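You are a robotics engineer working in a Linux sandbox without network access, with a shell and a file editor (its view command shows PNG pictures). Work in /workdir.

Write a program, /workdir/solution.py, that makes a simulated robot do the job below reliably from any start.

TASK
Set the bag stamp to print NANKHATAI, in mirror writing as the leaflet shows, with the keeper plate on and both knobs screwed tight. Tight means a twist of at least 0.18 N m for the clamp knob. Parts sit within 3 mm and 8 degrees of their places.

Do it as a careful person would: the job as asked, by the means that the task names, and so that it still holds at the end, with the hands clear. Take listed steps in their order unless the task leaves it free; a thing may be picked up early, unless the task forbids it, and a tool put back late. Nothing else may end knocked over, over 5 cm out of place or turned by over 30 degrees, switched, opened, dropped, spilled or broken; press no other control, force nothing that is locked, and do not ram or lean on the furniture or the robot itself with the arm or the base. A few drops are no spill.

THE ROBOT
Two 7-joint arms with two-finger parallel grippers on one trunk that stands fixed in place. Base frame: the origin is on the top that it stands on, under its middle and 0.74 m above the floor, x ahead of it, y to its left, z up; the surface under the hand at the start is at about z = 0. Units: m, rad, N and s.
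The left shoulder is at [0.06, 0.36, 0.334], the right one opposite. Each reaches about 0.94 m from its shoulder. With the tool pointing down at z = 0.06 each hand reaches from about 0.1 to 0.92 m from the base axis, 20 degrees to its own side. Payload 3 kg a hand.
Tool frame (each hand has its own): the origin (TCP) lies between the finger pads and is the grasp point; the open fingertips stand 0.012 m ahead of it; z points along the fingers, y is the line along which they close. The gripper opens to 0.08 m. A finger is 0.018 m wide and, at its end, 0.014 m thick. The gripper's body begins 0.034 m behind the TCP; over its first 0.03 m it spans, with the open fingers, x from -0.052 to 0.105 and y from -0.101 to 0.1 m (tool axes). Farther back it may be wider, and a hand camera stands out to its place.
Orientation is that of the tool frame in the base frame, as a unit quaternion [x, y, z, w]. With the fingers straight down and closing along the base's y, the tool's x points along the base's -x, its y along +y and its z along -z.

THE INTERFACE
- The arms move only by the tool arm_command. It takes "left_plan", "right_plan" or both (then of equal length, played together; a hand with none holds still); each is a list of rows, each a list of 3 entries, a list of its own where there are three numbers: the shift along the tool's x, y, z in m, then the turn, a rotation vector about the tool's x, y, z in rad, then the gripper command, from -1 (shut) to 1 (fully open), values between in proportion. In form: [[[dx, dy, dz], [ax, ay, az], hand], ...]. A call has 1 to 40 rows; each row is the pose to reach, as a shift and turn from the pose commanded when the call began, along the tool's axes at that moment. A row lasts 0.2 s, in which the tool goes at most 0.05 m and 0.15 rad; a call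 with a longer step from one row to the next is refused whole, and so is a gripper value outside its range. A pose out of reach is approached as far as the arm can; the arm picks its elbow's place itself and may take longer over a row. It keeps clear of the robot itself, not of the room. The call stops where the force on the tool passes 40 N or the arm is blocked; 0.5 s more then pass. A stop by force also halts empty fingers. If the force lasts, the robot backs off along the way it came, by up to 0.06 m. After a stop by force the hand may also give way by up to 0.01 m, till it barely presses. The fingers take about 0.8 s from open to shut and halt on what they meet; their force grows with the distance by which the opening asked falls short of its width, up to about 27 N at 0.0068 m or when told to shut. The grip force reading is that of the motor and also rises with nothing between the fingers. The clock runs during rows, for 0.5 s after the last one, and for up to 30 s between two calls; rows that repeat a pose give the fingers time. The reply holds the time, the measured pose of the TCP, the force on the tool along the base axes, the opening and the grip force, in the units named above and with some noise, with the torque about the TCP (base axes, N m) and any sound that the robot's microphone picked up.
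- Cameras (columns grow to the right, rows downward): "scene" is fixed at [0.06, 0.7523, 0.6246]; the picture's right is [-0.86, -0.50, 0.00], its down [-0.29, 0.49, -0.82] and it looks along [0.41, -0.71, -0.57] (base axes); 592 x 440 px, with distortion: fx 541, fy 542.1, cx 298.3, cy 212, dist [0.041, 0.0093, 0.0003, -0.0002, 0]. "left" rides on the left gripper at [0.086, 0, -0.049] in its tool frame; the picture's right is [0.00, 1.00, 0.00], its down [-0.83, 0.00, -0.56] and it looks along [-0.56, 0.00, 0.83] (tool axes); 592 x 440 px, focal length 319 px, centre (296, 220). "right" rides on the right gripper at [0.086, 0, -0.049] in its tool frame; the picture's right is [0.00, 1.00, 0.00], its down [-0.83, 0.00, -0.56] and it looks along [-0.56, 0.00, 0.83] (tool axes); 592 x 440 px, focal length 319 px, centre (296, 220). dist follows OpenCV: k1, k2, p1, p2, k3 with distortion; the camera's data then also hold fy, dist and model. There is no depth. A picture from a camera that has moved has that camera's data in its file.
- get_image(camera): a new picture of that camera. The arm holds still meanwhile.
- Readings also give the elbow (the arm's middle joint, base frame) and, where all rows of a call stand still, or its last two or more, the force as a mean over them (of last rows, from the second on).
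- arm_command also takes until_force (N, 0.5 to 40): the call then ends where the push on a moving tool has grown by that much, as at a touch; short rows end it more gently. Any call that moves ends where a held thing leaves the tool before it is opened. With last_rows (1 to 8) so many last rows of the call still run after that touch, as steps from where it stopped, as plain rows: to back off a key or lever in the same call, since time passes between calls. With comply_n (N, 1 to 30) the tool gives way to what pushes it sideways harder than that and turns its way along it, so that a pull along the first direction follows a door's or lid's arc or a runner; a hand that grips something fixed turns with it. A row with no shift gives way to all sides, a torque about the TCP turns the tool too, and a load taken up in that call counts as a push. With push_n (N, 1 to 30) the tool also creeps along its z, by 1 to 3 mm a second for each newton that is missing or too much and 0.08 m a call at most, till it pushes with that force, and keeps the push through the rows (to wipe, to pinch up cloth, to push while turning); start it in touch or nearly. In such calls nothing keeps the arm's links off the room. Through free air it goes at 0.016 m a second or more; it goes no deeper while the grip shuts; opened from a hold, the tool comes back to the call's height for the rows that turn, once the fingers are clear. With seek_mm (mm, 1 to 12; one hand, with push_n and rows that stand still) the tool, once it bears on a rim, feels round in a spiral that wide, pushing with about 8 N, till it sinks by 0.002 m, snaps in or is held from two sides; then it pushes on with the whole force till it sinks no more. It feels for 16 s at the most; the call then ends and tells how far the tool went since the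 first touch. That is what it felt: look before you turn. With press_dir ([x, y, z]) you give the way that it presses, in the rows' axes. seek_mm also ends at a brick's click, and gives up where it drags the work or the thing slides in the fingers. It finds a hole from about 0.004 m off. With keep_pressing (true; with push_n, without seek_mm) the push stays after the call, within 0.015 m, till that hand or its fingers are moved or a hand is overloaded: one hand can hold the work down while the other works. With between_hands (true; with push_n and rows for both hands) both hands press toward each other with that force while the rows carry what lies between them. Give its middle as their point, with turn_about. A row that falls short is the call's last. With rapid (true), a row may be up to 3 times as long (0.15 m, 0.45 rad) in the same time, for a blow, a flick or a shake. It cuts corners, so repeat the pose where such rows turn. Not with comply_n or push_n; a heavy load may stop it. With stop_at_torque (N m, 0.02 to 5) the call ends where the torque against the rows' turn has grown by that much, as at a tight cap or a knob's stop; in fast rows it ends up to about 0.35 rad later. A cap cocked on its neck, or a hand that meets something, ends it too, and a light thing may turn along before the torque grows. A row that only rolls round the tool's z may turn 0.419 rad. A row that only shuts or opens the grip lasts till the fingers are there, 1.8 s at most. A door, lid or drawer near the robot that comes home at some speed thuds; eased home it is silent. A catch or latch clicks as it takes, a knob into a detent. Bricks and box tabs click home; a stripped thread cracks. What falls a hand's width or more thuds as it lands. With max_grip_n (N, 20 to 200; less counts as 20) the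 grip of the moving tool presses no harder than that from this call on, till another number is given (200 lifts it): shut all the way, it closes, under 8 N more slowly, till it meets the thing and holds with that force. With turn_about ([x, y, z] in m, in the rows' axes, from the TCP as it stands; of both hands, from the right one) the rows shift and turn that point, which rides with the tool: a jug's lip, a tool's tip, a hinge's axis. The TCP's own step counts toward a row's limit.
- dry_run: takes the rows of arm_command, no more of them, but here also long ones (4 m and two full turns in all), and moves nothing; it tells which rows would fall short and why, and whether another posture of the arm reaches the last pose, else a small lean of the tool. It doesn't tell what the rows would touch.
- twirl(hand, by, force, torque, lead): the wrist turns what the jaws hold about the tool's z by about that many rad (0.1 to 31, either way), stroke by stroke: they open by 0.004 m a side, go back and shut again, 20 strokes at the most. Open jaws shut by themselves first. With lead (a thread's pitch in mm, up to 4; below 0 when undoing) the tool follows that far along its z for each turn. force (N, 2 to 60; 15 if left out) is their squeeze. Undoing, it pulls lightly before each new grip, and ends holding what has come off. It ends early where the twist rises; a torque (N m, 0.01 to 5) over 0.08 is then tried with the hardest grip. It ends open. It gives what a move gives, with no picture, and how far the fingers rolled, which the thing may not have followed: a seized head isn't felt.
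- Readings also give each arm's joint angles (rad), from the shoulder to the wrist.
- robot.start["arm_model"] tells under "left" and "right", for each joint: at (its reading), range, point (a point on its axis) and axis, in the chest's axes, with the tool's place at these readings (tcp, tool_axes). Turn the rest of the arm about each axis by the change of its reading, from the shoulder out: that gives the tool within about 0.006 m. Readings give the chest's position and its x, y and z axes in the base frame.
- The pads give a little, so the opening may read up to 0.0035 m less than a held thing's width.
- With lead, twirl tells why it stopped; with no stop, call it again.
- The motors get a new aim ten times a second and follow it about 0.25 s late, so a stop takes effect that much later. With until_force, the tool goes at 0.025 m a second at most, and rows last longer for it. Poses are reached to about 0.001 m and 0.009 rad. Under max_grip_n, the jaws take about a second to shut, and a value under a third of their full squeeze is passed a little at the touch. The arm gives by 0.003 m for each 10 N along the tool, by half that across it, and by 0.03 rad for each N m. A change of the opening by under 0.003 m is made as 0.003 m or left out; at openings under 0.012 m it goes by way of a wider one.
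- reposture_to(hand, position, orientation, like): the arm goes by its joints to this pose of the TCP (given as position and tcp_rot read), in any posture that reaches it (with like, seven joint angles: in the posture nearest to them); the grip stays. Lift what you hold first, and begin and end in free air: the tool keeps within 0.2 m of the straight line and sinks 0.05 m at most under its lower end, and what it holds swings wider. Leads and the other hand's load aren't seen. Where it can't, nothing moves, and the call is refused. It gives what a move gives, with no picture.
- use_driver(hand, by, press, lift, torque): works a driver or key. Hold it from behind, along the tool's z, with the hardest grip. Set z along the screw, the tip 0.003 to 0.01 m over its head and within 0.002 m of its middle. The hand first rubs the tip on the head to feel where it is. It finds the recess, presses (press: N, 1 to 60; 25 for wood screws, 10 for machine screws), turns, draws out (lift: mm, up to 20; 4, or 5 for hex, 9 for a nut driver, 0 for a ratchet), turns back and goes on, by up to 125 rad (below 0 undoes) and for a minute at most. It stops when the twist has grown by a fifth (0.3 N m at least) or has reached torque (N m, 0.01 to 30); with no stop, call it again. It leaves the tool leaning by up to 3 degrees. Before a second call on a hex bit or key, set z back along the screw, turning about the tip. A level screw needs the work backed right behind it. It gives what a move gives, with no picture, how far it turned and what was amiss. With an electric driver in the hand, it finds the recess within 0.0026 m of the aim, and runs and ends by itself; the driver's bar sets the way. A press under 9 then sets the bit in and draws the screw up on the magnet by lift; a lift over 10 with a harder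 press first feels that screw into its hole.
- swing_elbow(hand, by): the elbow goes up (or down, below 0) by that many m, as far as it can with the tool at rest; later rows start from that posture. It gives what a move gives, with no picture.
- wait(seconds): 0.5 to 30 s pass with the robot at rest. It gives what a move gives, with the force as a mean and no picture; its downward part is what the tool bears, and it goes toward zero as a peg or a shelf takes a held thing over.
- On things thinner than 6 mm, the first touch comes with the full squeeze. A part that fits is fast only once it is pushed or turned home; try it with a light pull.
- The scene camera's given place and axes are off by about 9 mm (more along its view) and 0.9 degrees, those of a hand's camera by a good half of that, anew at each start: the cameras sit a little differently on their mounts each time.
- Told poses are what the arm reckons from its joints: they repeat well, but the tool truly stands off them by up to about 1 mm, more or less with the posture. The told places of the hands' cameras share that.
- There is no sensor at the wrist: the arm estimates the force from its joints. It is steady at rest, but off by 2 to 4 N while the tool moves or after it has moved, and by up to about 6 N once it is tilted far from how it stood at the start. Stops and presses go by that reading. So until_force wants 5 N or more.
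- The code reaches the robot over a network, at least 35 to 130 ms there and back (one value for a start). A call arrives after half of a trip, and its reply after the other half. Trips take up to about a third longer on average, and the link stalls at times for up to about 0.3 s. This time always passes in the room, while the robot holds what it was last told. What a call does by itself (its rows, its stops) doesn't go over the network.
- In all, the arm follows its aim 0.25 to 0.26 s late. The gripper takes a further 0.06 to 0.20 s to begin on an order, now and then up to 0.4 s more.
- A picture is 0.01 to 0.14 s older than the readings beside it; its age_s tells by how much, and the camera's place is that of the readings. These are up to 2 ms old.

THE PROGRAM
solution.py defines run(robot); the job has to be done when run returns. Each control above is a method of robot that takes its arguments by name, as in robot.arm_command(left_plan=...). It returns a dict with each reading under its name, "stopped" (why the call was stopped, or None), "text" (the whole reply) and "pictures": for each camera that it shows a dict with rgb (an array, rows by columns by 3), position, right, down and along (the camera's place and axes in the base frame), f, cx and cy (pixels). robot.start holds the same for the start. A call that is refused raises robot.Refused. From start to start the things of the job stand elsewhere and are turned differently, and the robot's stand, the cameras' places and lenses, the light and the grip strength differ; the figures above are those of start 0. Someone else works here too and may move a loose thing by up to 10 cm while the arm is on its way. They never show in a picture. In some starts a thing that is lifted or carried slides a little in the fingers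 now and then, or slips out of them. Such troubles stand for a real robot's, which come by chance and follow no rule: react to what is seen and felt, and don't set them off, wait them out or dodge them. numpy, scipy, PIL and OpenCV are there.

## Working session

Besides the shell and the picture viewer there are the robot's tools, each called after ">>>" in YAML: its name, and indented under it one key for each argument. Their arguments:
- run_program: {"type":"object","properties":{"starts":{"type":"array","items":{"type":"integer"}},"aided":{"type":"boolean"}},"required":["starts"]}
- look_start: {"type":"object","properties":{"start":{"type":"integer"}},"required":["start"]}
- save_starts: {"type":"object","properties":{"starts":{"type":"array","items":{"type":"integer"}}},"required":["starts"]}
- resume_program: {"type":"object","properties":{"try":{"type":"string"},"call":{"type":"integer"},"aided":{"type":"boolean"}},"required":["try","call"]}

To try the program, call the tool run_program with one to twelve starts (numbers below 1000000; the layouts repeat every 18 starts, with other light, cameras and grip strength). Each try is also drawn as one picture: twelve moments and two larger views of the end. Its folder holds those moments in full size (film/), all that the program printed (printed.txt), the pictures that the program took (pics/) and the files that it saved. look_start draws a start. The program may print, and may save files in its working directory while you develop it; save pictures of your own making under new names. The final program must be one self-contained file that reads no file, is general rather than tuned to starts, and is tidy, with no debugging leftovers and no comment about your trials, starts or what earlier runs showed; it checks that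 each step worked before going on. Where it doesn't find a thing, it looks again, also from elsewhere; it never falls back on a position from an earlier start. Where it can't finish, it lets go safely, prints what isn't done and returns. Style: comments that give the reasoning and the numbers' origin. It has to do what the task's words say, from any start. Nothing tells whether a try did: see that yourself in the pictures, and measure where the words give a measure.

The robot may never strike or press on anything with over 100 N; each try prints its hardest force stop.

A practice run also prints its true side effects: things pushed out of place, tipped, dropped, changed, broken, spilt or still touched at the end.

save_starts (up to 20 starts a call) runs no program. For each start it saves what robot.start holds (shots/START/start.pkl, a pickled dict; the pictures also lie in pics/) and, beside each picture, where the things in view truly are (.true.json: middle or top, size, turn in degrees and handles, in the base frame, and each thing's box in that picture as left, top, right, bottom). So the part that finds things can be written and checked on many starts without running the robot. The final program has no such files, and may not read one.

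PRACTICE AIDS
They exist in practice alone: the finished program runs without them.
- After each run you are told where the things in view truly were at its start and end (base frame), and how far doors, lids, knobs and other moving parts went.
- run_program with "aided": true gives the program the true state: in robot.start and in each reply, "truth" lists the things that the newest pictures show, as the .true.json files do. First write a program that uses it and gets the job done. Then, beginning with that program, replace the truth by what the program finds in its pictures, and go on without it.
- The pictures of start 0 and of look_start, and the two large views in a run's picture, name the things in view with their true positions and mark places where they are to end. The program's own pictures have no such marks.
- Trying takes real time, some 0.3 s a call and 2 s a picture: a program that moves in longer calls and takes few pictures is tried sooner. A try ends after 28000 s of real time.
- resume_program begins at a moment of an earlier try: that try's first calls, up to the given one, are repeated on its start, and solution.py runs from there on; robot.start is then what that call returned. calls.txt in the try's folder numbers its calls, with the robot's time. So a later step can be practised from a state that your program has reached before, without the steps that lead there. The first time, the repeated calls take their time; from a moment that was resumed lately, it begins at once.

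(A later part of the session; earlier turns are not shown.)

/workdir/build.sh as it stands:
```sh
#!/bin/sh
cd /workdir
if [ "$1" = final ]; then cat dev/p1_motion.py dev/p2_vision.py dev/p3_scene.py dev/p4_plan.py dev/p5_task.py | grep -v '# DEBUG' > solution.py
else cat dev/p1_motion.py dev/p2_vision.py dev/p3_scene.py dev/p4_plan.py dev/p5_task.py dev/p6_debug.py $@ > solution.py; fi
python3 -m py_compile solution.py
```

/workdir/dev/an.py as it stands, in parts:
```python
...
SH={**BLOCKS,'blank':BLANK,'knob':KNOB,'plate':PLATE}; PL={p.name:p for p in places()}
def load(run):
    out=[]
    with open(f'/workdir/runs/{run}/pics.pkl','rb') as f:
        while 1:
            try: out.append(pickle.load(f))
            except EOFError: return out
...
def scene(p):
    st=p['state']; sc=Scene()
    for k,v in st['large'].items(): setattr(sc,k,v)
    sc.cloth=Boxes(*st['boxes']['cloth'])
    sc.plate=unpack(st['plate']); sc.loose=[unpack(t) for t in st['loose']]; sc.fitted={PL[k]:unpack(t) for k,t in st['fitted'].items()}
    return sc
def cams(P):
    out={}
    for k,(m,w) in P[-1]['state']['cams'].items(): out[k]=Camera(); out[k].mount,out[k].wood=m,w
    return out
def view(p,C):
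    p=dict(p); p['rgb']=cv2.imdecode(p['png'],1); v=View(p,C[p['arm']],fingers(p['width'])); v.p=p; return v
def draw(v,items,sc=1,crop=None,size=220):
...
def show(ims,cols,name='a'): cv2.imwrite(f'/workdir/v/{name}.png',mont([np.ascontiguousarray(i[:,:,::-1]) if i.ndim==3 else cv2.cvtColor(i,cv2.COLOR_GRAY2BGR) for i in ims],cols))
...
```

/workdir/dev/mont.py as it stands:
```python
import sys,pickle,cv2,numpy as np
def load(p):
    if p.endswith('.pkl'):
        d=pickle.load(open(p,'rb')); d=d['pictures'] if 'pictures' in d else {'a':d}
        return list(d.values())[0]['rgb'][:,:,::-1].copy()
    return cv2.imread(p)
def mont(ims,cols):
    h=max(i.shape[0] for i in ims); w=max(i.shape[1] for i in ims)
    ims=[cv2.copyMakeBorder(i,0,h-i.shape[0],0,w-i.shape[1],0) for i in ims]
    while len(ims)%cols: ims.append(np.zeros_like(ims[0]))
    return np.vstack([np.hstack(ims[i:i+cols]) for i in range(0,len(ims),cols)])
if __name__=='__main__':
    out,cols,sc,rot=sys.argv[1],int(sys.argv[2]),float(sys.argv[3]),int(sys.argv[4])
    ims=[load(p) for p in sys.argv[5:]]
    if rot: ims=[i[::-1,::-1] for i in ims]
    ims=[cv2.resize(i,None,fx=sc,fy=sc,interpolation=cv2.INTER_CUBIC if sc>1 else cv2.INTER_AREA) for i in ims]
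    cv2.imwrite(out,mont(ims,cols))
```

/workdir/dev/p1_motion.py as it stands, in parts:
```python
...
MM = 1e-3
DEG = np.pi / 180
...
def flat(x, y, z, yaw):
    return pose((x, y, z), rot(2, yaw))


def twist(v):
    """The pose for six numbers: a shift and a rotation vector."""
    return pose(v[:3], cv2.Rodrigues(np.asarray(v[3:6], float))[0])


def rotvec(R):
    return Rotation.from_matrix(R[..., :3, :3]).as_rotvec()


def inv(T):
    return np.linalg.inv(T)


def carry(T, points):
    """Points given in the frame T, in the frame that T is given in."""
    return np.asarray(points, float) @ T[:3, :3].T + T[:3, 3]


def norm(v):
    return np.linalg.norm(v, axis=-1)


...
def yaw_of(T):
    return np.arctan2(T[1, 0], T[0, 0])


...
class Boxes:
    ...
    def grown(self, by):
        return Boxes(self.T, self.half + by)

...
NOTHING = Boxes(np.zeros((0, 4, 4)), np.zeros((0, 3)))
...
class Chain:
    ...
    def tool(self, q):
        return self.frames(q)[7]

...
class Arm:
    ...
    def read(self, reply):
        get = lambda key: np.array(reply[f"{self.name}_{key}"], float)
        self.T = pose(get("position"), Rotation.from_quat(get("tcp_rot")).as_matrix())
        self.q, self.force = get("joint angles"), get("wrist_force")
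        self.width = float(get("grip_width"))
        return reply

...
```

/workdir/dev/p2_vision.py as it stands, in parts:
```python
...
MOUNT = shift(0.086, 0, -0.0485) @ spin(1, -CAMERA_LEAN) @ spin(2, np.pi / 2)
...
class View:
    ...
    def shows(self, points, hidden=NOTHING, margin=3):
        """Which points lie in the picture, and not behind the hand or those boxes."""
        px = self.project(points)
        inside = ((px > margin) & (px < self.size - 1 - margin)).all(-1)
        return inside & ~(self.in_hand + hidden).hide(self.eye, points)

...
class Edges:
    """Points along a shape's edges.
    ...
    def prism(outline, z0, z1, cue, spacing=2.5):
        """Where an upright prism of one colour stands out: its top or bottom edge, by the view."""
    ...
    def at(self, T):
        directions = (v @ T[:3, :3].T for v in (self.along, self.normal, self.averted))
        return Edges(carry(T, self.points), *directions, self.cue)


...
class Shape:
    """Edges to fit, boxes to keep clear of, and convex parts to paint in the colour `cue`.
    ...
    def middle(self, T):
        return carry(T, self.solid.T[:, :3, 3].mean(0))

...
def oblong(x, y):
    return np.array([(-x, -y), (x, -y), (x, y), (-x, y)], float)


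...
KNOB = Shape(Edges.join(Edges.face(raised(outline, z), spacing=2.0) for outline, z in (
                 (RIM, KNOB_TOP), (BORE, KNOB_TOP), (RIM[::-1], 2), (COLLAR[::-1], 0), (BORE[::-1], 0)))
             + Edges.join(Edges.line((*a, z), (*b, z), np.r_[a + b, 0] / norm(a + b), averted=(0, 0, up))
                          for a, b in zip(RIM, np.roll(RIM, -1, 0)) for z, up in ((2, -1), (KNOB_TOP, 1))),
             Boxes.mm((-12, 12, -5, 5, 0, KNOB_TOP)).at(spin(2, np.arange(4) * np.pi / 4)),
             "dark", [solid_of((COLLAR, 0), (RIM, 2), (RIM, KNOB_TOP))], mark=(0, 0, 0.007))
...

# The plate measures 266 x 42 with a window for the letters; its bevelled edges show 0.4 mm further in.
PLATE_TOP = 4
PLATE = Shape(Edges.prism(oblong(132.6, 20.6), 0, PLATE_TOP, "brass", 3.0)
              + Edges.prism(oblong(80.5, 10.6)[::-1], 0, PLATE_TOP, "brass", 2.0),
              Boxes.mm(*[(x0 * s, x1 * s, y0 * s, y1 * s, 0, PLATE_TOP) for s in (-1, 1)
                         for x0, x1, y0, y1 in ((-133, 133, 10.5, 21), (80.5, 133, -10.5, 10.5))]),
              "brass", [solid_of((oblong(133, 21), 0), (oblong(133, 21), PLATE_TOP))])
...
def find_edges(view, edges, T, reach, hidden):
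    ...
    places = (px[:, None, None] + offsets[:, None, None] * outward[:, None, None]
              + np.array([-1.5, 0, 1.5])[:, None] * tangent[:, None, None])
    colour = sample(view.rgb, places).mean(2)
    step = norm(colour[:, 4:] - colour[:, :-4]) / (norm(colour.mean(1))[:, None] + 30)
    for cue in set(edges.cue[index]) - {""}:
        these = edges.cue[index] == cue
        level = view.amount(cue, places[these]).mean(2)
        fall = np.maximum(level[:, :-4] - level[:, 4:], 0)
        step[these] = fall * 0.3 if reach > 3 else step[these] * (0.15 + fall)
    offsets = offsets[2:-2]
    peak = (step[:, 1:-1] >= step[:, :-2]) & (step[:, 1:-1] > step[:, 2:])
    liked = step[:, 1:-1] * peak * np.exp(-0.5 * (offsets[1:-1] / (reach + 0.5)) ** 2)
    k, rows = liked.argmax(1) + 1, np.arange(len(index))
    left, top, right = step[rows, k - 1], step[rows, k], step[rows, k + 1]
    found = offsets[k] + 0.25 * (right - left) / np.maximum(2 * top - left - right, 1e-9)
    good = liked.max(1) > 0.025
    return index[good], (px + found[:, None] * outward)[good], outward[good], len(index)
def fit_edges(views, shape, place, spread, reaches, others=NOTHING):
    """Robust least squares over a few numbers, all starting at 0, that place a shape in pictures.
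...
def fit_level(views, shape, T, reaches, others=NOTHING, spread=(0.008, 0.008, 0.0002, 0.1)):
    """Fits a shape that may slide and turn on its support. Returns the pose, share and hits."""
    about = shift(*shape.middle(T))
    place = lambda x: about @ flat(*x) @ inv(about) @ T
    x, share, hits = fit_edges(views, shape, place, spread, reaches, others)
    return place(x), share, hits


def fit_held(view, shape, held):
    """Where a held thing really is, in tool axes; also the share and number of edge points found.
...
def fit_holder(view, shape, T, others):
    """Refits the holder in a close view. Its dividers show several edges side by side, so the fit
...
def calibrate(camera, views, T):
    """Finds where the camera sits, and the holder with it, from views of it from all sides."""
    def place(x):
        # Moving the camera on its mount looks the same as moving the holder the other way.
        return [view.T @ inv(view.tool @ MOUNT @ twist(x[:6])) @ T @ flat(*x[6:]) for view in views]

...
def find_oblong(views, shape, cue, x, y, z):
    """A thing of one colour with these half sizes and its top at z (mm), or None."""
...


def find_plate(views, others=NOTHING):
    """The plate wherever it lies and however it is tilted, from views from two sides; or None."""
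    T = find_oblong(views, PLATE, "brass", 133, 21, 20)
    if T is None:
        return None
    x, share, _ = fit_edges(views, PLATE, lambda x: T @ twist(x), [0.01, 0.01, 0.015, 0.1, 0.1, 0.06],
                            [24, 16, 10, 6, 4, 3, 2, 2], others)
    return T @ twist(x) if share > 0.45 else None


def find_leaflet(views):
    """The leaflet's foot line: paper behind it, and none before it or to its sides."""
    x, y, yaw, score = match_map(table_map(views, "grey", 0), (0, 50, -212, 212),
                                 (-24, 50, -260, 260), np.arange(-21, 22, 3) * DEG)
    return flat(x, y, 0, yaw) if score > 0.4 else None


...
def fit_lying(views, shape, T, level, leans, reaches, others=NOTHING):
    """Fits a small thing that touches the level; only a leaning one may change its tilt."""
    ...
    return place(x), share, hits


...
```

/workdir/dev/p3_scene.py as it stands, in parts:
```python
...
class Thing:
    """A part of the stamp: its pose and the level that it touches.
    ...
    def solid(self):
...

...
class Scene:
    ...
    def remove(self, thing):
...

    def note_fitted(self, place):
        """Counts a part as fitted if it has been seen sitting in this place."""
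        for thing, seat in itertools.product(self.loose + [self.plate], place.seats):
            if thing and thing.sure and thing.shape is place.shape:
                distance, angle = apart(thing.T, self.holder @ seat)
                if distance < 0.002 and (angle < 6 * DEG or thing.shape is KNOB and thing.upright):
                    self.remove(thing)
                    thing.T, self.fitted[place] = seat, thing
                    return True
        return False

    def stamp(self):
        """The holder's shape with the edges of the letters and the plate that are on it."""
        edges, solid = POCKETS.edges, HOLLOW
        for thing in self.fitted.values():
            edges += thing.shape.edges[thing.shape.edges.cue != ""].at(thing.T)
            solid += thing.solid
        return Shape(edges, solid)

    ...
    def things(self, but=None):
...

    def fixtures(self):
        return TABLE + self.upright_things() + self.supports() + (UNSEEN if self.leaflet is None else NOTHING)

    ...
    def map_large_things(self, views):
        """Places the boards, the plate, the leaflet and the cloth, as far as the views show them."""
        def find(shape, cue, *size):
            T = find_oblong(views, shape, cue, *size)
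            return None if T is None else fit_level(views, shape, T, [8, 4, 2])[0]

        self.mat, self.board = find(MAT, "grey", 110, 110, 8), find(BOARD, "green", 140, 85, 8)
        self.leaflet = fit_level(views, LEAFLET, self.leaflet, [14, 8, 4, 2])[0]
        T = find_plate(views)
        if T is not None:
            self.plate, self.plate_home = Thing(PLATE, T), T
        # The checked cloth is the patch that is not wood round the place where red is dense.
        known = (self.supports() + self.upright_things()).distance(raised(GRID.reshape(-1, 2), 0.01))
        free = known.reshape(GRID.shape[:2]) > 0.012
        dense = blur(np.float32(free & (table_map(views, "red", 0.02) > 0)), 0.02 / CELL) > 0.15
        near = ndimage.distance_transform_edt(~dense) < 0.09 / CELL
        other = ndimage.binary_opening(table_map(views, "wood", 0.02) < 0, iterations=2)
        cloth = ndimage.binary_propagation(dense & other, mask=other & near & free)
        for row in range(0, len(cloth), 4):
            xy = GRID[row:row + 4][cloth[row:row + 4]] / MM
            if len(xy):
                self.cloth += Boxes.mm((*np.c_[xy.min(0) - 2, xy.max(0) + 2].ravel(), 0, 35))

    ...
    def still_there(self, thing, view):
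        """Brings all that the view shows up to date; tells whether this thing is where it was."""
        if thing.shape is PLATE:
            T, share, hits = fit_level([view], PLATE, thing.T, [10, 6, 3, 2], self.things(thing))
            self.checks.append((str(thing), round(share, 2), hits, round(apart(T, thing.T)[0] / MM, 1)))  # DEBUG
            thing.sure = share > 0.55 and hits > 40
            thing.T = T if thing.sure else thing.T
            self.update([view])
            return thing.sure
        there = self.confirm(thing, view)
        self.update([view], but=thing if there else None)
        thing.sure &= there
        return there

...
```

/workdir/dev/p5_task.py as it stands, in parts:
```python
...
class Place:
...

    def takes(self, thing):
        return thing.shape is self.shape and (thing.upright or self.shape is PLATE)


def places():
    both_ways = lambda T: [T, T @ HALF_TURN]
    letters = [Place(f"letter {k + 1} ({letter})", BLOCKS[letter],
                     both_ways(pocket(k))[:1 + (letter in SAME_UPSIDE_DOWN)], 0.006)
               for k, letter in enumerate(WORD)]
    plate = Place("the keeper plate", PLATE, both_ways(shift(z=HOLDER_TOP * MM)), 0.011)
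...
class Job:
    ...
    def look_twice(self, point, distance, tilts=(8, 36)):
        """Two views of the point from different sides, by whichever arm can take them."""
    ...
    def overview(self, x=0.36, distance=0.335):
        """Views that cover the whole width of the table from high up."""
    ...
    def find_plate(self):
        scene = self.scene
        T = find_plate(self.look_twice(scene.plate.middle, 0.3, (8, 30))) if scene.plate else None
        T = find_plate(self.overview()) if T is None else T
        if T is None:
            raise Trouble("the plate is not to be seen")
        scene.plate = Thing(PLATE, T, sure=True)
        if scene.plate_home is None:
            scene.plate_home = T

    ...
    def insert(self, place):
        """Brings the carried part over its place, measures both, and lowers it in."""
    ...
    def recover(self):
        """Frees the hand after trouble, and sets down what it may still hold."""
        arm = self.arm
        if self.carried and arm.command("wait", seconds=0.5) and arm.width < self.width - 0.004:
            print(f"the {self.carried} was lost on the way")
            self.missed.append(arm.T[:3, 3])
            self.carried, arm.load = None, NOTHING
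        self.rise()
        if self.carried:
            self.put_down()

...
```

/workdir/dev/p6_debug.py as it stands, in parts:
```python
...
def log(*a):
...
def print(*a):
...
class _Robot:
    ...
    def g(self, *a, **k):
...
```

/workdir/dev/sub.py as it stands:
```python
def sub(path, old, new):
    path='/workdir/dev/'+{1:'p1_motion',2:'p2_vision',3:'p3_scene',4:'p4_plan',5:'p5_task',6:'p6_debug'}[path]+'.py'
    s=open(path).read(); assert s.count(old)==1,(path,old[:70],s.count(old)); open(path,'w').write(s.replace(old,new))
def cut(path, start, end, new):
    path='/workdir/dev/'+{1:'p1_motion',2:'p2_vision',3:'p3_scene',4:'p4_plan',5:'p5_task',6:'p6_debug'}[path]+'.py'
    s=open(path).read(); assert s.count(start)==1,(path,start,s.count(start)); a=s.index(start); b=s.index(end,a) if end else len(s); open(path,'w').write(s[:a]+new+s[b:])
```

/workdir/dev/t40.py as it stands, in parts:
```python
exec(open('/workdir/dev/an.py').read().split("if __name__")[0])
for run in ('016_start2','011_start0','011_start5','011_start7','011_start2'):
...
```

```bash
cd /workdir; python3 - <<'E'
import sys; sys.path.insert(0,'/workdir/dev')
from sub import *
cut(2,'def find_plate(views, others=NOTHING):','def find_leaflet','''def find_plate(views, others=NOTHING):
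    """The plate wherever it lies, from views from two sides; or None. It counts as level unless a
    tilt fits clearly better."""
    T = find_oblong(views, PLATE, "brass", 133, 21, 20)
    if T is None:
        return None
    level, tilted = (fit_edges(views, PLATE, lambda x: T @ twist(x), [0.01, 0.01, 0.015, tilt, tilt, 0.06],
                               [24, 16, 10, 6, 4, 3, 2, 2], others) for tilt in (1e-4, 0.1))
    x, share, _ = tilted if tilted[1] > 1.25 * level[1] else level
    return T @ twist(x) if share > 0.45 else None


''')
cut(3,'    def note_fitted(self, place):','    def stamp(self):','''    def note_fitted(self, place):
        """Counts a part as fitted if it has been seen sitting in this place."""
        for thing, seat in itertools.product(self.loose + [self.plate], place.seats):
            if thing and thing.sure and thing.shape is place.shape and place.holds(inv(self.holder @ seat) @ thing.T):
                self.remove(thing)
                thing.T, self.fitted[place] = seat, thing
                return True
        return False

''')
sub(3,'''            T, share, hits = fit_level([view], PLATE, thing.T, [10, 6, 3, 2], self.things(thing))''','''            T, share, hits = fit_level([view], PLATE, thing.T, [10, 6, 3, 2], self.round_plate())''')
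sub(3,'''    def fixtures(self):''','''    def round_plate(self):
        """What hides the plate's edges. Letters in its window spoil those next to them as well."""
        return self.things(but=self.plate).grown(0.003)

    def fixtures(self):''')
sub(5,'''    def takes(self, thing):
        return thing.shape is self.shape and (thing.upright or self.shape is PLATE)
''','''    def takes(self, thing):
        return thing.shape is self.shape and (thing.upright or self.shape is PLATE)

    def holds(self, off):
        """Whether a part that is this pose off a seat is in it."""
        points = self.shape.corners * ([0, 0, 1] if self.shape is KNOB else 1)
        misses = carry(off, points) - points
        return norm(misses[:, :2]).max() < 0.003 and np.abs(misses[:, 2]).max() < self.jam
''')
sub(5,'''        T = find_plate(self.look_twice(scene.plate.middle, 0.3, (8, 30))) if scene.plate else None
        T = find_plate(self.overview()) if T is None else T''','''        others = scene.round_plate()
        T = find_plate(self.look_twice(scene.plate.middle, 0.3, (8, 30)), others) if scene.plate else None
        T = find_plate(self.overview(), others) if T is None else T''')
sub(5,'''            T = find_plate(views)
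        else:''','''            T = find_plate(views, NOTHING)
        else:''')
sub(5,'''find_plate(views, NOTHING)''','''find_plate(views)''')
sub(5,'''            self.missed.append(arm.T[:3, 3])
            self.carried, arm.load = None, NOTHING
''','''            if self.carried.shape is PLATE:
                T = arm.T @ self.held
                self.scene.plate = Thing(PLATE, flat(*T[:2, 3], 0.02, yaw_of(T)))
            else:
                self.missed.append(arm.T[:3, 3])
            self.carried, arm.load = None, NOTHING
''')
E
python3 dev/t40.py | head -8; python3 dev/resume.py 016_start2 9
```

```text
016_start2 0 [0.355, -0.165, 0.022] 0 (array([0.4 , 0.51, 1.79]), array([-0.,  0.]))
016_start2 11 [0.302, 0.005, 0.02] 0 (array([0.4 , 0.41, 1.16]), array([-0.16, 17.08]))
011_start0 101 [0.363, -0.321, 0.022] 0 (array([-0.24,  0.42, -0.76]), array([-0.,  0.]))
011_start0 110 [0.308, -0.065, 0.034] 14 (array([-0.21, -0.26, -0.21]), array([-13.3 ,   4.14]))
011_start0 113 [0.308, -0.065, 0.034] 14 (array([-0.25,  0.77, -0.49]), array([-13.36,   2.55]))
011_start0 119 [0.3, -0.023, 0.002] 0 (array([-0.55, -0.28, -0.33]), array([0., 0.]))
011_start5 76 [0.3, -0.201, 0.022] 0 (array([1.66, 1.03, 0.39]), array([-0., -0.]))
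011_start5 85 [0.242, 0.037, 0.011] 26 (array([-0.34,  0.06,  0.63]), array([ -0.13, -27.33]))
[51 649s] pic 9 insert right
```

```bash
cd /workdir; cat > dev/t41.py <<'E'
exec(open('/workdir/dev/an.py').read().split("if __name__")[0])
P=load('016_start2'); C=cams(P)
sc=scene(P[11]); V=[view(P[i],C) for i in (11,12)]; others=sc.round_plate()
T = find_oblong(V, PLATE, "brass", 133, 21, 20)
for tilt in (1e-4,.1):
    x,s,h=fit_edges(V, PLATE, lambda x: T @ twist(x), [0.01, 0.01, 0.015, tilt, tilt, 0.06],[24, 16, 10, 6, 4, 3, 2, 2], others)
    print((T@twist(x))[:3,3]/MM,s,h)
T=flat(.3015,.005,.018,-18*DEG)
print(fit_level(V,PLATE,T,[4,3,2],others))
ims=[]
for v in V:
    ims.append(draw(v,[(PLATE,T,(255,0,255))],3,crop=T[:3,3],size=300))
    v.p['rgb']=np.dstack([v.maps['brass']]*3); ims.append(draw(v,[(PLATE,T,(255,0,255))],3,crop=T[:3,3],size=300))
show(ims,2)
E
python3 dev/t41.py
```

```text
[301.58   4.85  15.47] 0.5365239294710328 213
[302.23   4.85  19.25] 0.7002518891687658 278
(array([[ 0.95,  0.31,  0.  ,  0.3 ],
       [-0.31,  0.95,  0.  ,  0.  ],
       [ 0.  ,  0.  ,  1.  ,  0.02],
       [ 0.  ,  0.  ,  0.  ,  1.  ]]), 0.5764411027568922, 230)
```

View /workdir/v/a.png

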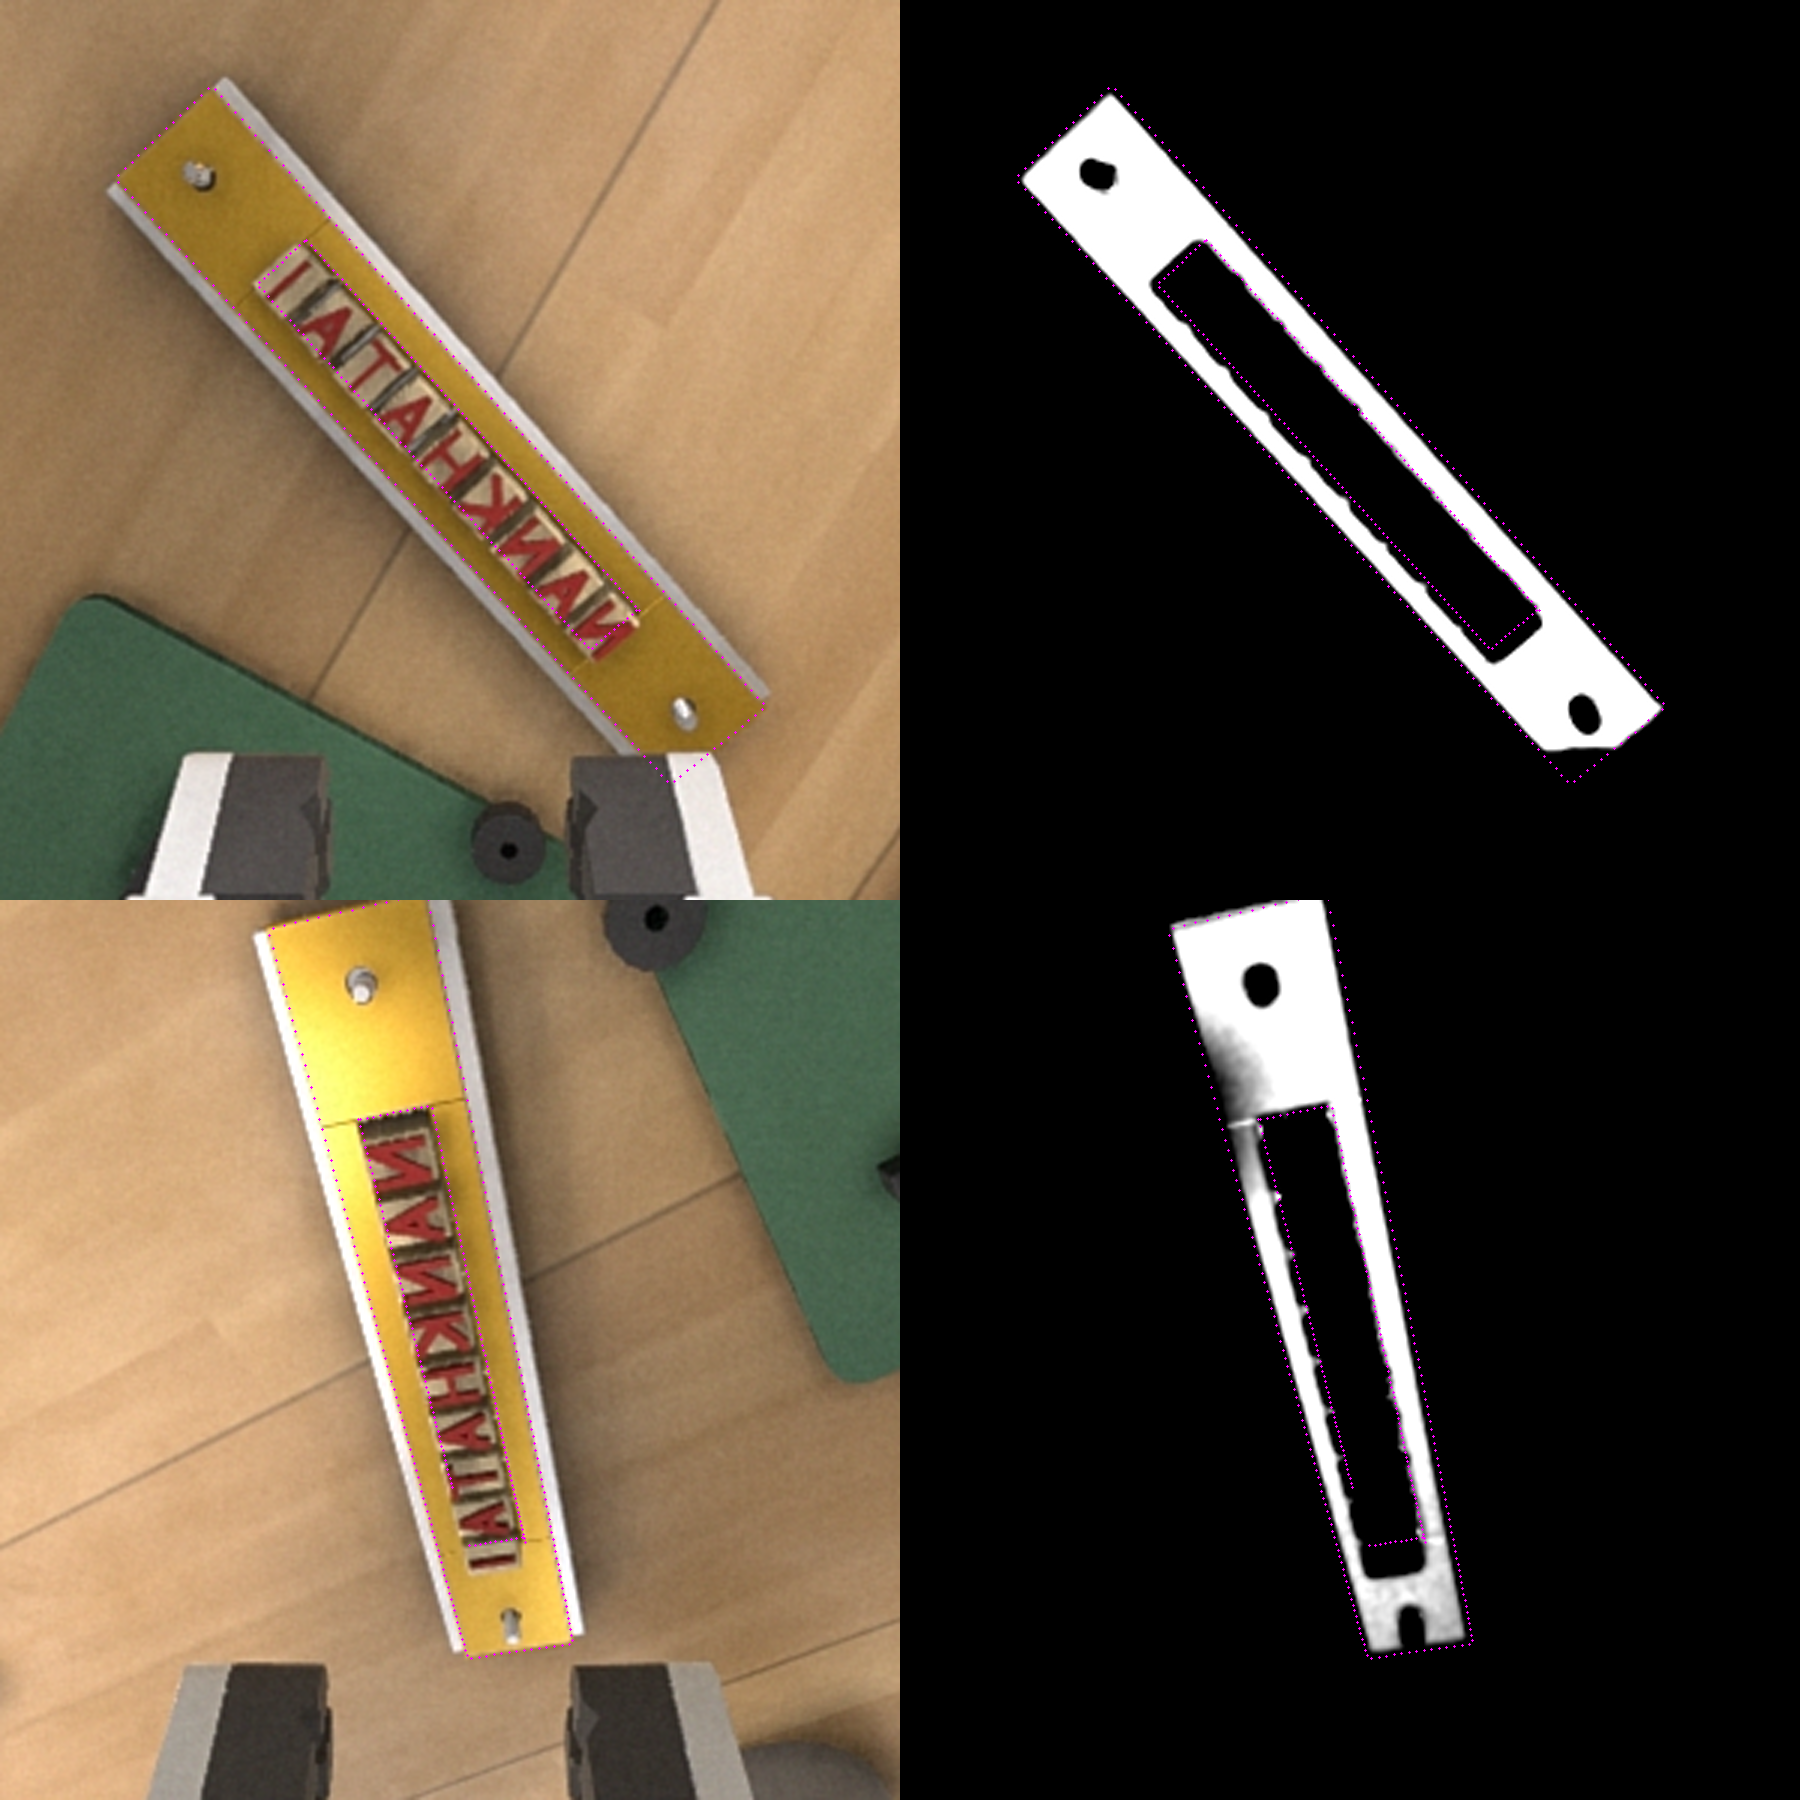

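```bash
cd /workdir; cat dev/t38.py; python3 - <<'E'
import sys; sys.path.insert(0,'/workdir/dev')
from sub import *
sub(2,'''        step[these] = fall * 0.3 if reach > 3 else step[these] * (0.15 + fall)''','''        # The map's own edge may lie a pixel off, where a bright neighbour bleeds over.
        step[these] = fall * 0.3 if reach > 3 else step[these] * (0.15 + ndimage.maximum_filter1d(fall, WIDE))''')
E
cat > dev/t42.py <<'E'
exec(open('/workdir/dev/an.py').read().split("if __name__")[0])
for run in ('011_start0','011_start5','011_start7','011_start2'):
    P=load(run); C=cams(P); R=defaultdict(list)
    for i,p in enumerate(P):
        sc=scene(p)
        if p['label'] in('take','release','insert') and len(sc.fitted)<9:
            v=view(p,C)
            for WIDE in (1,5,7):
                if p['label']=='take':
                    for t in sc.loose:
                        if t.letter and norm(t.middle-v.eye)<.16 and v.shows(t.middle[None],margin=40)[0]:
                            T,s,h=fit_lying([v],t.shape,t.T,t.level,False,[5,3,2],sc.things(t)); R['block',WIDE].append((s,h))
                if p['label']=='release':
                    T,s,h=fit_holder(v,sc.stamp(),sc.holder,sc.loose[-1].solid); R['holder',WIDE].append((s,h))
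                if p['label']=='insert':
                    T,s,h=fit_held(v,SH[p['state']['carried'][0]],p['state']['held']); R['held',WIDE].append((s,h))
    print(run,{k:np.mean(x,0).round(3).tolist() for k,x in R.items()})
    for arm in ('left','right'):
        V=[view(p,C) for p in P[:20] if p['arm']==arm and p['label']=='look']; V=V[:9] if arm=='right' else V[:8]
        for WIDE in (1,5,7):
            T,s=calibrate(C[arm],V,scene(P[20]).holder); print(arm,WIDE,round(s,3),(inv(MOUNT)@C[arm].mount)[:3,3]/MM,rotvec(inv(MOUNT)@C[arm].mount)/DEG,T[:2,3]/MM)
E
OMP_NUM_THREADS=1 python3 dev/t42.py; sed -i 's/^P=load/WIDE=5;P=load/' dev/t41.py; python3 dev/t41.py
```

```text
exec(open('/workdir/dev/an.py').read().split("if __name__")[0])
E=[]
for run in sys.argv[1:]:
    P=load(run); C=cams(P); print(run)
    for i,p in enumerate(P[:-1]):
        st=p['state']
        if p['label']!='insert' or st['carried'][0] in('plate','knob'): continue
        v=view(p,C); sc=scene(p); sh=SH[st['carried'][0]]; t0=time.time()
        held,s1,h1=fit_held(v,sh,st['held']); T=v.tool@held
        H,s2,h2=fit_holder(v,sc.stamp(),sc.holder,sh.solid.at(T).grown(.001))
        c=carry(T,[0,0,.0155]); tr=min([t for t in p['truth'] if 'block' in t['name']],key=lambda t:norm(c-t['centre']))
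        th=[t for t in p['truth'] if 'holder' in t['name']]
        R=v.tool[:3,:3]*[1,1,-1]; eb=(c-tr['centre'])@R*1e3; eh=((H[:3,3]-th[0]['centre'])@R*1e3)[:2]
        E.append((eb[0],eh[0],eb[0]-eh[0],np.arccos(T[2,2])/DEG-tr['tilt']))
        if abs(E[-1][2])>1.1 or abs(E[-1][3])>1.6: print(i,st['carried'][0],'blk',eb.round(1),'tilt %.1f/%s'%(np.arccos(T[2,2])/DEG,tr['tilt']),round(s1,2),h1,'holder',eh.round(1),round(s2,2),h2,'first'*(P[i-1]['label']=='take'),'%.1fs'%(time.time()-t0))
print(len(E),np.sqrt(np.mean(np.square(E),0)))
011_start0 {('block', 1): [0.937, 81.579], ('block', 5): [0.934, 81.421], ('block', 7): [0.932, 81.263], ('held', 1): [0.916, 48.75], ('held', 5): [0.909, 48.375], ('held', 7): [0.907, 48.25], ('holder', 1): [0.692, 150.529], ('holder', 5): [0.676, 148.0], ('holder', 7): [0.671, 146.588]}
left 1 0.989 [ 4.57 -2.5   8.97] [ 0.18 -0.92  0.  ] [ 304.63 -105.12]
left 5 0.977 [ 4.32 -2.42  8.36] [ 0.2  -0.82 -0.  ] [ 304.65 -105.1 ]
left 7 0.971 [ 4.31 -2.44  8.27] [ 0.19 -0.81 -0.  ] [ 304.65 -105.08]
right 1 0.953 [ 2.84  3.54 -5.39] [ 0.17  0.66 -0.35] [ 304.61 -105.17]
right 5 0.997 [ 3.4   3.24 -6.55] [ 0.1   0.55 -0.26] [ 304.72 -105.12]
right 7 0.996 [ 3.51  3.21 -6.8 ] [ 0.09  0.53 -0.27] [ 304.75 -105.11]
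011_start5 {('block', 1): [0.926, 84.812], ('block', 5): [0.926, 84.938], ('block', 7): [0.925, 84.812], ('held', 1): [0.902, 55.8], ('held', 5): [0.923, 56.133], ('held', 7): [0.926, 56.267], ('holder', 1): [0.852, 194.417], ('holder', 5): [0.859, 196.083], ('holder', 7): [0.847, 193.833]}
left 1 0.848 [-4.29  6.87 -1.2 ] [0.05 0.28 0.05] [310.06  38.84]
left 5 0.968 [-4.68  6.92 -2.85] [0.07 0.41 0.15] [309.6   38.44]
left 7 0.959 [-4.73  6.87 -2.95] [0.06 0.43 0.16] [309.62  38.43]
right 1 0.911 [1.61 0.37 0.97] [-0.27  0.39 -0.73] [310.22  37.49]
right 5 0.997 [ 3.05  0.35 -0.77] [-0.25  0.09 -0.57] [310.58  37.89]
right 7 0.997 [ 3.23  0.43 -0.91] [-0.23  0.05 -0.57] [310.59  37.92]
011_start7 {('block', 1): [0.928, 84.882], ('block', 5): [0.931, 85.176], ('block', 7): [0.928, 84.941], ('held', 1): [0.919, 43.667], ('held', 5): [0.922, 43.708], ('held', 7): [0.917, 43.375], ('holder', 1): [0.805, 191.0], ('holder', 5): [0.786, 185.667], ('holder', 7): [0.777, 184.2]}
left 1 0.974 [ 1.12 -0.49 -2.26] [ 0.66  0.42 -0.19] [366.66 -84.35]
left 5 0.994 [ 1.64 -0.81 -3.31] [ 0.59  0.34 -0.06] [366.79 -84.21]
left 7 0.995 [ 1.68 -0.64 -3.36] [ 0.64  0.34 -0.08] [366.79 -84.19]
right 1 0.989 [2.23 2.31 3.8 ] [-0.34  0.08  0.02] [366.73 -84.23]
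right 5 0.995 [2.83 2.47 2.88] [-0.28 -0.04  0.07] [366.76 -84.14]
right 7 0.994 [2.85 2.43 2.81] [-0.29 -0.04  0.07] [366.77 -84.13]
011_start2 {('block', 1): [0.949, 82.312], ('block', 5): [0.949, 82.25], ('block', 7): [0.949, 82.25], ('held', 1): [0.964, 60.923], ('held', 5): [0.973, 60.231], ('held', 7): [0.967, 59.846], ('holder', 1): [0.722, 190.273], ('holder', 5): [0.698, 184.091], ('holder', 7): [0.679, 179.818]}
left 1 0.942 [-0.55 -0.81 -7.52] [ 0.18 -0.05 -0.21] [299.62   5.93]
left 5 0.999 [-0.63 -0.92 -8.96] [ 0.18  0.04 -0.06] [299.52   6.01]
left 7 0.996 [-0.68 -1.02 -9.08] [ 0.15  0.06 -0.06] [299.54   6.03]
right 1 1.0 [ 0.77  0.33 20.16] [-0.09  0.65  0.13] [299.12   6.51]
right 5 0.989 [ 1.45 -0.   19.47] [-0.19  0.49  0.2 ] [299.24   6.51]
right 7 0.988 [ 1.55 -0.04 19.42] [-0.2   0.47  0.22] [299.26   6.52]
[301.91   4.65  18.31] 0.9319899244332494 370
[302.81   3.88  25.16] 0.871875 279
(array([[ 0.95,  0.31,  0.  ,  0.3 ],
       [-0.31,  0.95,  0.  ,  0.  ],
       [ 0.  ,  0.  ,  1.  ,  0.02],
       [ 0.  ,  0.  ,  0.  ,  1.  ]]), 0.929471032745592, 369)
```

```bash
cd /workdir; cat > dev/t42.py <<'E'
exec(open('/workdir/dev/an.py').read().split("if __name__")[0])
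def mk(w,ww,wl=80.2,L=133): return replace(PLATE,edges=Edges.prism(oblong(L, w), 0, PLATE_TOP, "brass", 3.0)+Edges.prism(oblong(wl, ww)[::-1], 0, PLATE_TOP, "brass", 2.0))
for run in ('011_start0','011_start5','011_start7','011_start2'):
  P=load(run)
  for WIDE in (1,5):
    C=cams(P); R=defaultdict(list)
    for arm in ('left','right'):
        V=[view(p,C) for p in P[:20] if p['arm']==arm and p['label']=='look']; V=V[:9] if arm=='right' else V[:8]
        T,s=calibrate(C[arm],V,scene(P[20]).holder)
    for i,p in enumerate(P):
        sc=scene(p)
        if p['label'] in('take','release','insert') and len(sc.fitted)<9:
            v=view(p,C)
            if p['label']=='take':
                    for t in sc.loose:
                        if t.letter and norm(t.middle-v.eye)<.16 and v.shows(t.middle[None],margin=40)[0]:
                            T,s,h=fit_lying([v],t.shape,t.T,t.level,False,[5,3,2],sc.things(t)); c=carry(T,[0,0,.0155]); tr=min(p['truth'],key=lambda t:norm(c-t['centre'])); R['block'].append((s,h,norm((c-tr['centre'])[:2])/MM))
            if p['label']=='insert':
                    sh=SH[p['state']['carried'][0]]
                    T,s,h=fit_held(v,sh,p['state']['held']); T=v.tool@T; c=carry(T,[0,0,.0155]); tr=min([t for t in p['truth'] if 'block' in t['name']],key=lambda t:norm(c-t['centre'])); e1=(c-tr['centre'])/MM; R['held'].append((s,h,norm(e1[:2]),e1[2]))
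                    H,s,h=fit_holder(v,sc.stamp(),sc.holder,sh.solid.at(T).grown(.001)); th=[t for t in p['truth'] if 'holder' in t['name']]; e2=(H[:3,3]-th[0]['centre'])/MM; R['holder'].append((s,h,norm(e2[:2]),H[2,3]/MM,norm((e1-e2)[:2])))
        if p['label'] in('take',) and len(sc.fitted)==9 and sc.plate and sc.plate.T[2,3]>.015 and sc.plate.T[2,2]>.999:
            v=view(p,C); T0=flat(*sc.plate.T[:2,3],.02,yaw_of(sc.plate.T))
            print('  plate',[round(fit_level([v],mk(w,ww),T0,[10,6,3,2])[1],2) for w,ww in ((21,10.3),(20.8,10.4),(20.6,10.6),(20.4,10.6))])
    print(run,WIDE,{k:np.mean(x,0).round(2).tolist() for k,x in R.items()})
E
OMP_NUM_THREADS=1 python3 dev/t42.py
```

```text
  plate [0.81, 0.85, 0.83, 0.74]
011_start0 1 {'block': [0.94, 81.58, 0.73], 'held': [0.92, 48.75, 0.87, -0.01], 'holder': [0.91, 160.92, 0.56, -0.21, 0.84]}
  plate [0.97, 0.96, 0.77, 0.7]
011_start0 5 {'block': [0.92, 79.9, 0.71], 'held': [0.92, 48.75, 0.93, 0.34], 'holder': [0.9, 160.62, 0.67, -0.14, 0.95]}
  plate [0.76, 0.84, 0.84, 0.77]
011_start5 1 {'block': [0.93, 84.94, 0.75], 'held': [0.9, 55.8, 1.06, -0.37], 'holder': [0.85, 176.67, 1.42, -0.13, 0.73]}
  plate [0.91, 0.92, 0.81, 0.74]
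011_start5 5 {'block': [0.87, 78.5, 0.97], 'held': [0.91, 53.8, 1.24, 0.51], 'holder': [0.89, 185.47, 1.43, 0.18, 0.68]}
  plate [0.96, 0.96, 0.88, 0.84]
011_start7 1 {'block': [0.93, 84.82, 0.65], 'held': [0.92, 43.71, 0.66, -0.39], 'holder': [0.88, 141.62, 0.69, -0.14, 0.87]}
  plate [0.97, 0.9, 0.81, 0.64]
011_start7 5 {'block': [0.92, 83.94, 0.66], 'held': [0.95, 44.67, 0.77, 0.24], 'holder': [0.88, 146.46, 0.46, -0.04, 0.93]}
  plate [0.69, 0.77, 0.76, 0.7]
011_start2 1 {'block': [0.95, 82.31, 0.76], 'held': [0.96, 60.85, 0.52, -0.29], 'holder': [0.84, 195.77, 0.72, -0.13, 0.66]}
  plate [0.84, 0.84, 0.77, 0.75]
011_start2 5 {'block': [0.92, 80.12, 0.68], 'held': [0.96, 59.54, 0.7, 0.51], 'holder': [0.86, 202.0, 0.64, 0.02, 0.88]}
```

```bash
cd /workdir; python3 - <<'E'
import sys; sys.path.insert(0,'/workdir/dev')
from sub import *
sub(2,'''# The plate measures 266 x 42 with a window for the letters; its bevelled edges show 0.4 mm further in.
PLATE_TOP = 4
PLATE = Shape(Edges.prism(oblong(132.6, 20.6), 0, PLATE_TOP, "brass", 3.0)
              + Edges.prism(oblong(80.5, 10.6)[::-1], 0, PLATE_TOP, "brass", 2.0),''','''PLATE_TOP = 4
PLATE = Shape(Edges.prism(oblong(133, 20.9), 0, PLATE_TOP, "brass", 3.0)
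              + Edges.prism(oblong(80.3, 10.4)[::-1], 0, PLATE_TOP, "brass", 2.0),''')
E
sed -i 's/for WIDE in (1,5)/for WIDE in (3,)/' dev/t42.py;  OMP_NUM_THREADS=1 python3 dev/t42.py; for w in 3 5 7; do sed -i "s/^WIDE=.;/WIDE=$w;/" dev/t41.py; python3 dev/t41.py | grep -v '^ *\[ \|^(\|^ *\[-'; done
```

```text
  plate [0.94, 0.95, 0.84, 0.77]
011_start0 3 {'block': [0.93, 81.26, 0.73], 'held': [0.92, 48.54, 0.93, 0.22], 'holder': [0.9, 159.71, 0.56, -0.18, 0.89]}
  plate [0.91, 0.96, 0.84, 0.8]
011_start5 3 {'block': [0.88, 79.94, 0.91], 'held': [0.91, 54.67, 1.15, 0.32], 'holder': [0.89, 184.8, 1.43, 0.13, 0.73]}
  plate [0.98, 0.95, 0.85, 0.8]
011_start7 3 {'block': [0.93, 84.71, 0.63], 'held': [0.94, 44.42, 0.63, 0.03], 'holder': [0.88, 145.38, 0.49, -0.06, 0.77]}
  plate [0.76, 0.8, 0.75, 0.73]
011_start2 3 {'block': [0.94, 81.25, 0.63], 'held': [0.98, 60.54, 0.53, 0.32], 'holder': [0.86, 201.38, 0.65, 0.06, 0.75]}
[301.42   4.91  15.25] 0.5425 217
[302.03   4.91  19.21] 0.6976744186046512 270
[301.55   4.8   16.54] 0.7725 309
[302.08   4.63  21.35] 0.7241379310344828 231
[301.65   4.76  17.88] 0.9899749373433584 395
[302.41   3.98  25.43] 0.8598130841121495 276
```

```bash
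cd /workdir; python3 - <<'E'
import sys; sys.path.insert(0,'/workdir/dev')
from sub import *
sub(2,'''        # The map's own edge may lie a pixel off, where a bright neighbour bleeds over.
        step[these] = fall * 0.3 if reach > 3 else step[these] * (0.15 + ndimage.maximum_filter1d(fall, WIDE))''','''        # A map's edge lies a little off where a bright neighbour bleeds over; that of brass by 1.5 px.
        about = ndimage.maximum_filter1d(fall, 7 if cue == "brass" else 3)
        step[these] = fall * 0.3 if reach > 3 else step[these] * (0.15 + about)''')
E
python3 dev/resume.py 016_start2 9; sed -n 1,12p runs/016_start2/calls.txt | cut -c1-150; grep -n "" runs/016_start2/calls.txt | sed -n 462,472p | cut -c1-150
```

```text
[51 649s] pic 9 insert right
1 6.7 s arm_command
2 8.1 s arm_command
3 10.7 s reposture_to
4 11.9 s reposture_to
5 13.0 s wait
6 13.0 s get_image
7 14.9 s reposture_to
8 16.0 s wait
9 16.0 s get_image
10 18.3 s reposture_to
11 19.9 s reposture_to
12 22.2 s reposture_to
462:462 644.0 s arm_command
463:463 645.7 s arm_command
464:464 647.6 s reposture_to
465:465 647.7 s dry_run
466:466 648.7 s wait
467:467 648.8 s get_image
468:468 650.1 s arm_command
469:469 651.6 s arm_command
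470:470 653.9 s arm_command
471:471 670.9 s arm_command
472:472 672.3 s arm_command
```

```bash
cd /workdir; cat >> dev/resume.py <<'E'
n=sum(' pic ' in l for l in open(f'/workdir/runs/{run}/log.txt')); g=[l.split()[0] for l in open(f'/workdir/runs/{run}/calls.txt') if 'get_image' in l]; print('RESUME AT CALL',g[len(g)-n+i])
E
python3 dev/resume.py 016_start2 9
```

```text
[51 649s] pic 9 insert right
RESUME AT CALL 467
```

>>> resume_program:
  try: "016_start2"
  call: 467
  aided: true

```text
start 2: the program ran to its end; ended at 2171 s after 520 calls; force stops 0; side effects: none; picture: runs/017_start2/film.png
truly, at the start (base frame, m): stamp holder middle [0.3, 0.006, 0.017], turned -19.0 degrees; letter n block middle [0.354, 0.293, 0.024], turned 94.0 degrees; letter a block middle [0.33, 0.365, 0.024], turned 121.0 degrees; letter n block middle [0.369, 0.455, 0.024], turned 36.0 degrees; letter k block middle [0.276, 0.434, 0.024], turned -107.0 degrees; letter h block middle [0.34, 0.331, 0.024], turned 115.0 degrees; letter a block middle [0.377, 0.247, 0.016], turned -23.0 degrees; letter t block middle [0.418, 0.465, 0.024], turned 130.0 degrees; letter a block middle [0.19, 0.453, 0.007], turned -13.0 degrees; letter i block middle [0.419, 0.349, 0.024], turned 111.0 degrees; keeper plate middle [0.355, -0.165, 0.022], turned 0.0 degrees; clamp knob middle [0.421, -0.232, 0.014], turned -71.0 degrees; clamp knob middle [0.387, -0.104, 0.014], turned 142.0 degrees; stamp leaflet middle [0.616, 0.079, 0.133], turned -88.0 degrees; letter l block middle [0.403, 0.416, 0.024], turned -83.0 degrees; letter board middle [0.337, 0.382, 0.004], turned -83.0 degrees
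truly, at the end (base frame, m): stamp holder middle [0.309, 0.018, 0.017], turned -38.0 degrees; letter n block middle [0.337, -0.003, 0.024], turned -38.0 degrees; letter a block middle [0.294, 0.029, 0.024], turned -37.0 degrees; letter n block middle [0.366, -0.025, 0.024], turned -38.0 degrees; letter k block middle [0.323, 0.007, 0.024], turned -38.0 degrees; letter h block middle [0.309, 0.018, 0.024], turned 143.0 degrees; letter a block middle [0.352, -0.014, 0.024], turned -38.0 degrees; letter t block middle [0.28, 0.04, 0.024], turned -38.0 degrees; letter a block middle [0.266, 0.051, 0.024], turned -38.0 degrees; letter i block middle [0.251, 0.062, 0.024], turned -37.0 degrees; keeper plate middle [0.308, 0.018, 0.02], turned -38.0 degrees; clamp knob middle [0.218, 0.088, 0.028], turned 12.0 degrees; clamp knob middle [0.4, -0.052, 0.028], turned 128.0 degrees; letter l block middle [0.403, 0.416, 0.024], turned -83.0 degrees; red towel middle [0.475, -0.434, 0.016], its own corners [[0.528, -0.539, 0.003], [0.457, -0.468, 0.001], [0.381, -0.427, 0.003], [0.51, -0.325, 0.001]], 24% lying open; letter board middle [0.337, 0.382, 0.004], turned -83.0 degrees
a knob is not to be seen on its stud
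a knob is not to be seen on its stud
a knob is not to be seen on its stud
a knob is not to be seen on its stud
a knob is not to be seen on its stud
knob 1 is not home yet
a knob is not to be seen on its stud
a knob is not to be seen on its stud
a knob is not to be seen on its stud
a knob is not to be seen on its stud
a knob is not to be seen on its stud
a knob is not to be seen on its stud
The stamp is set to print NANKHATAI.
```

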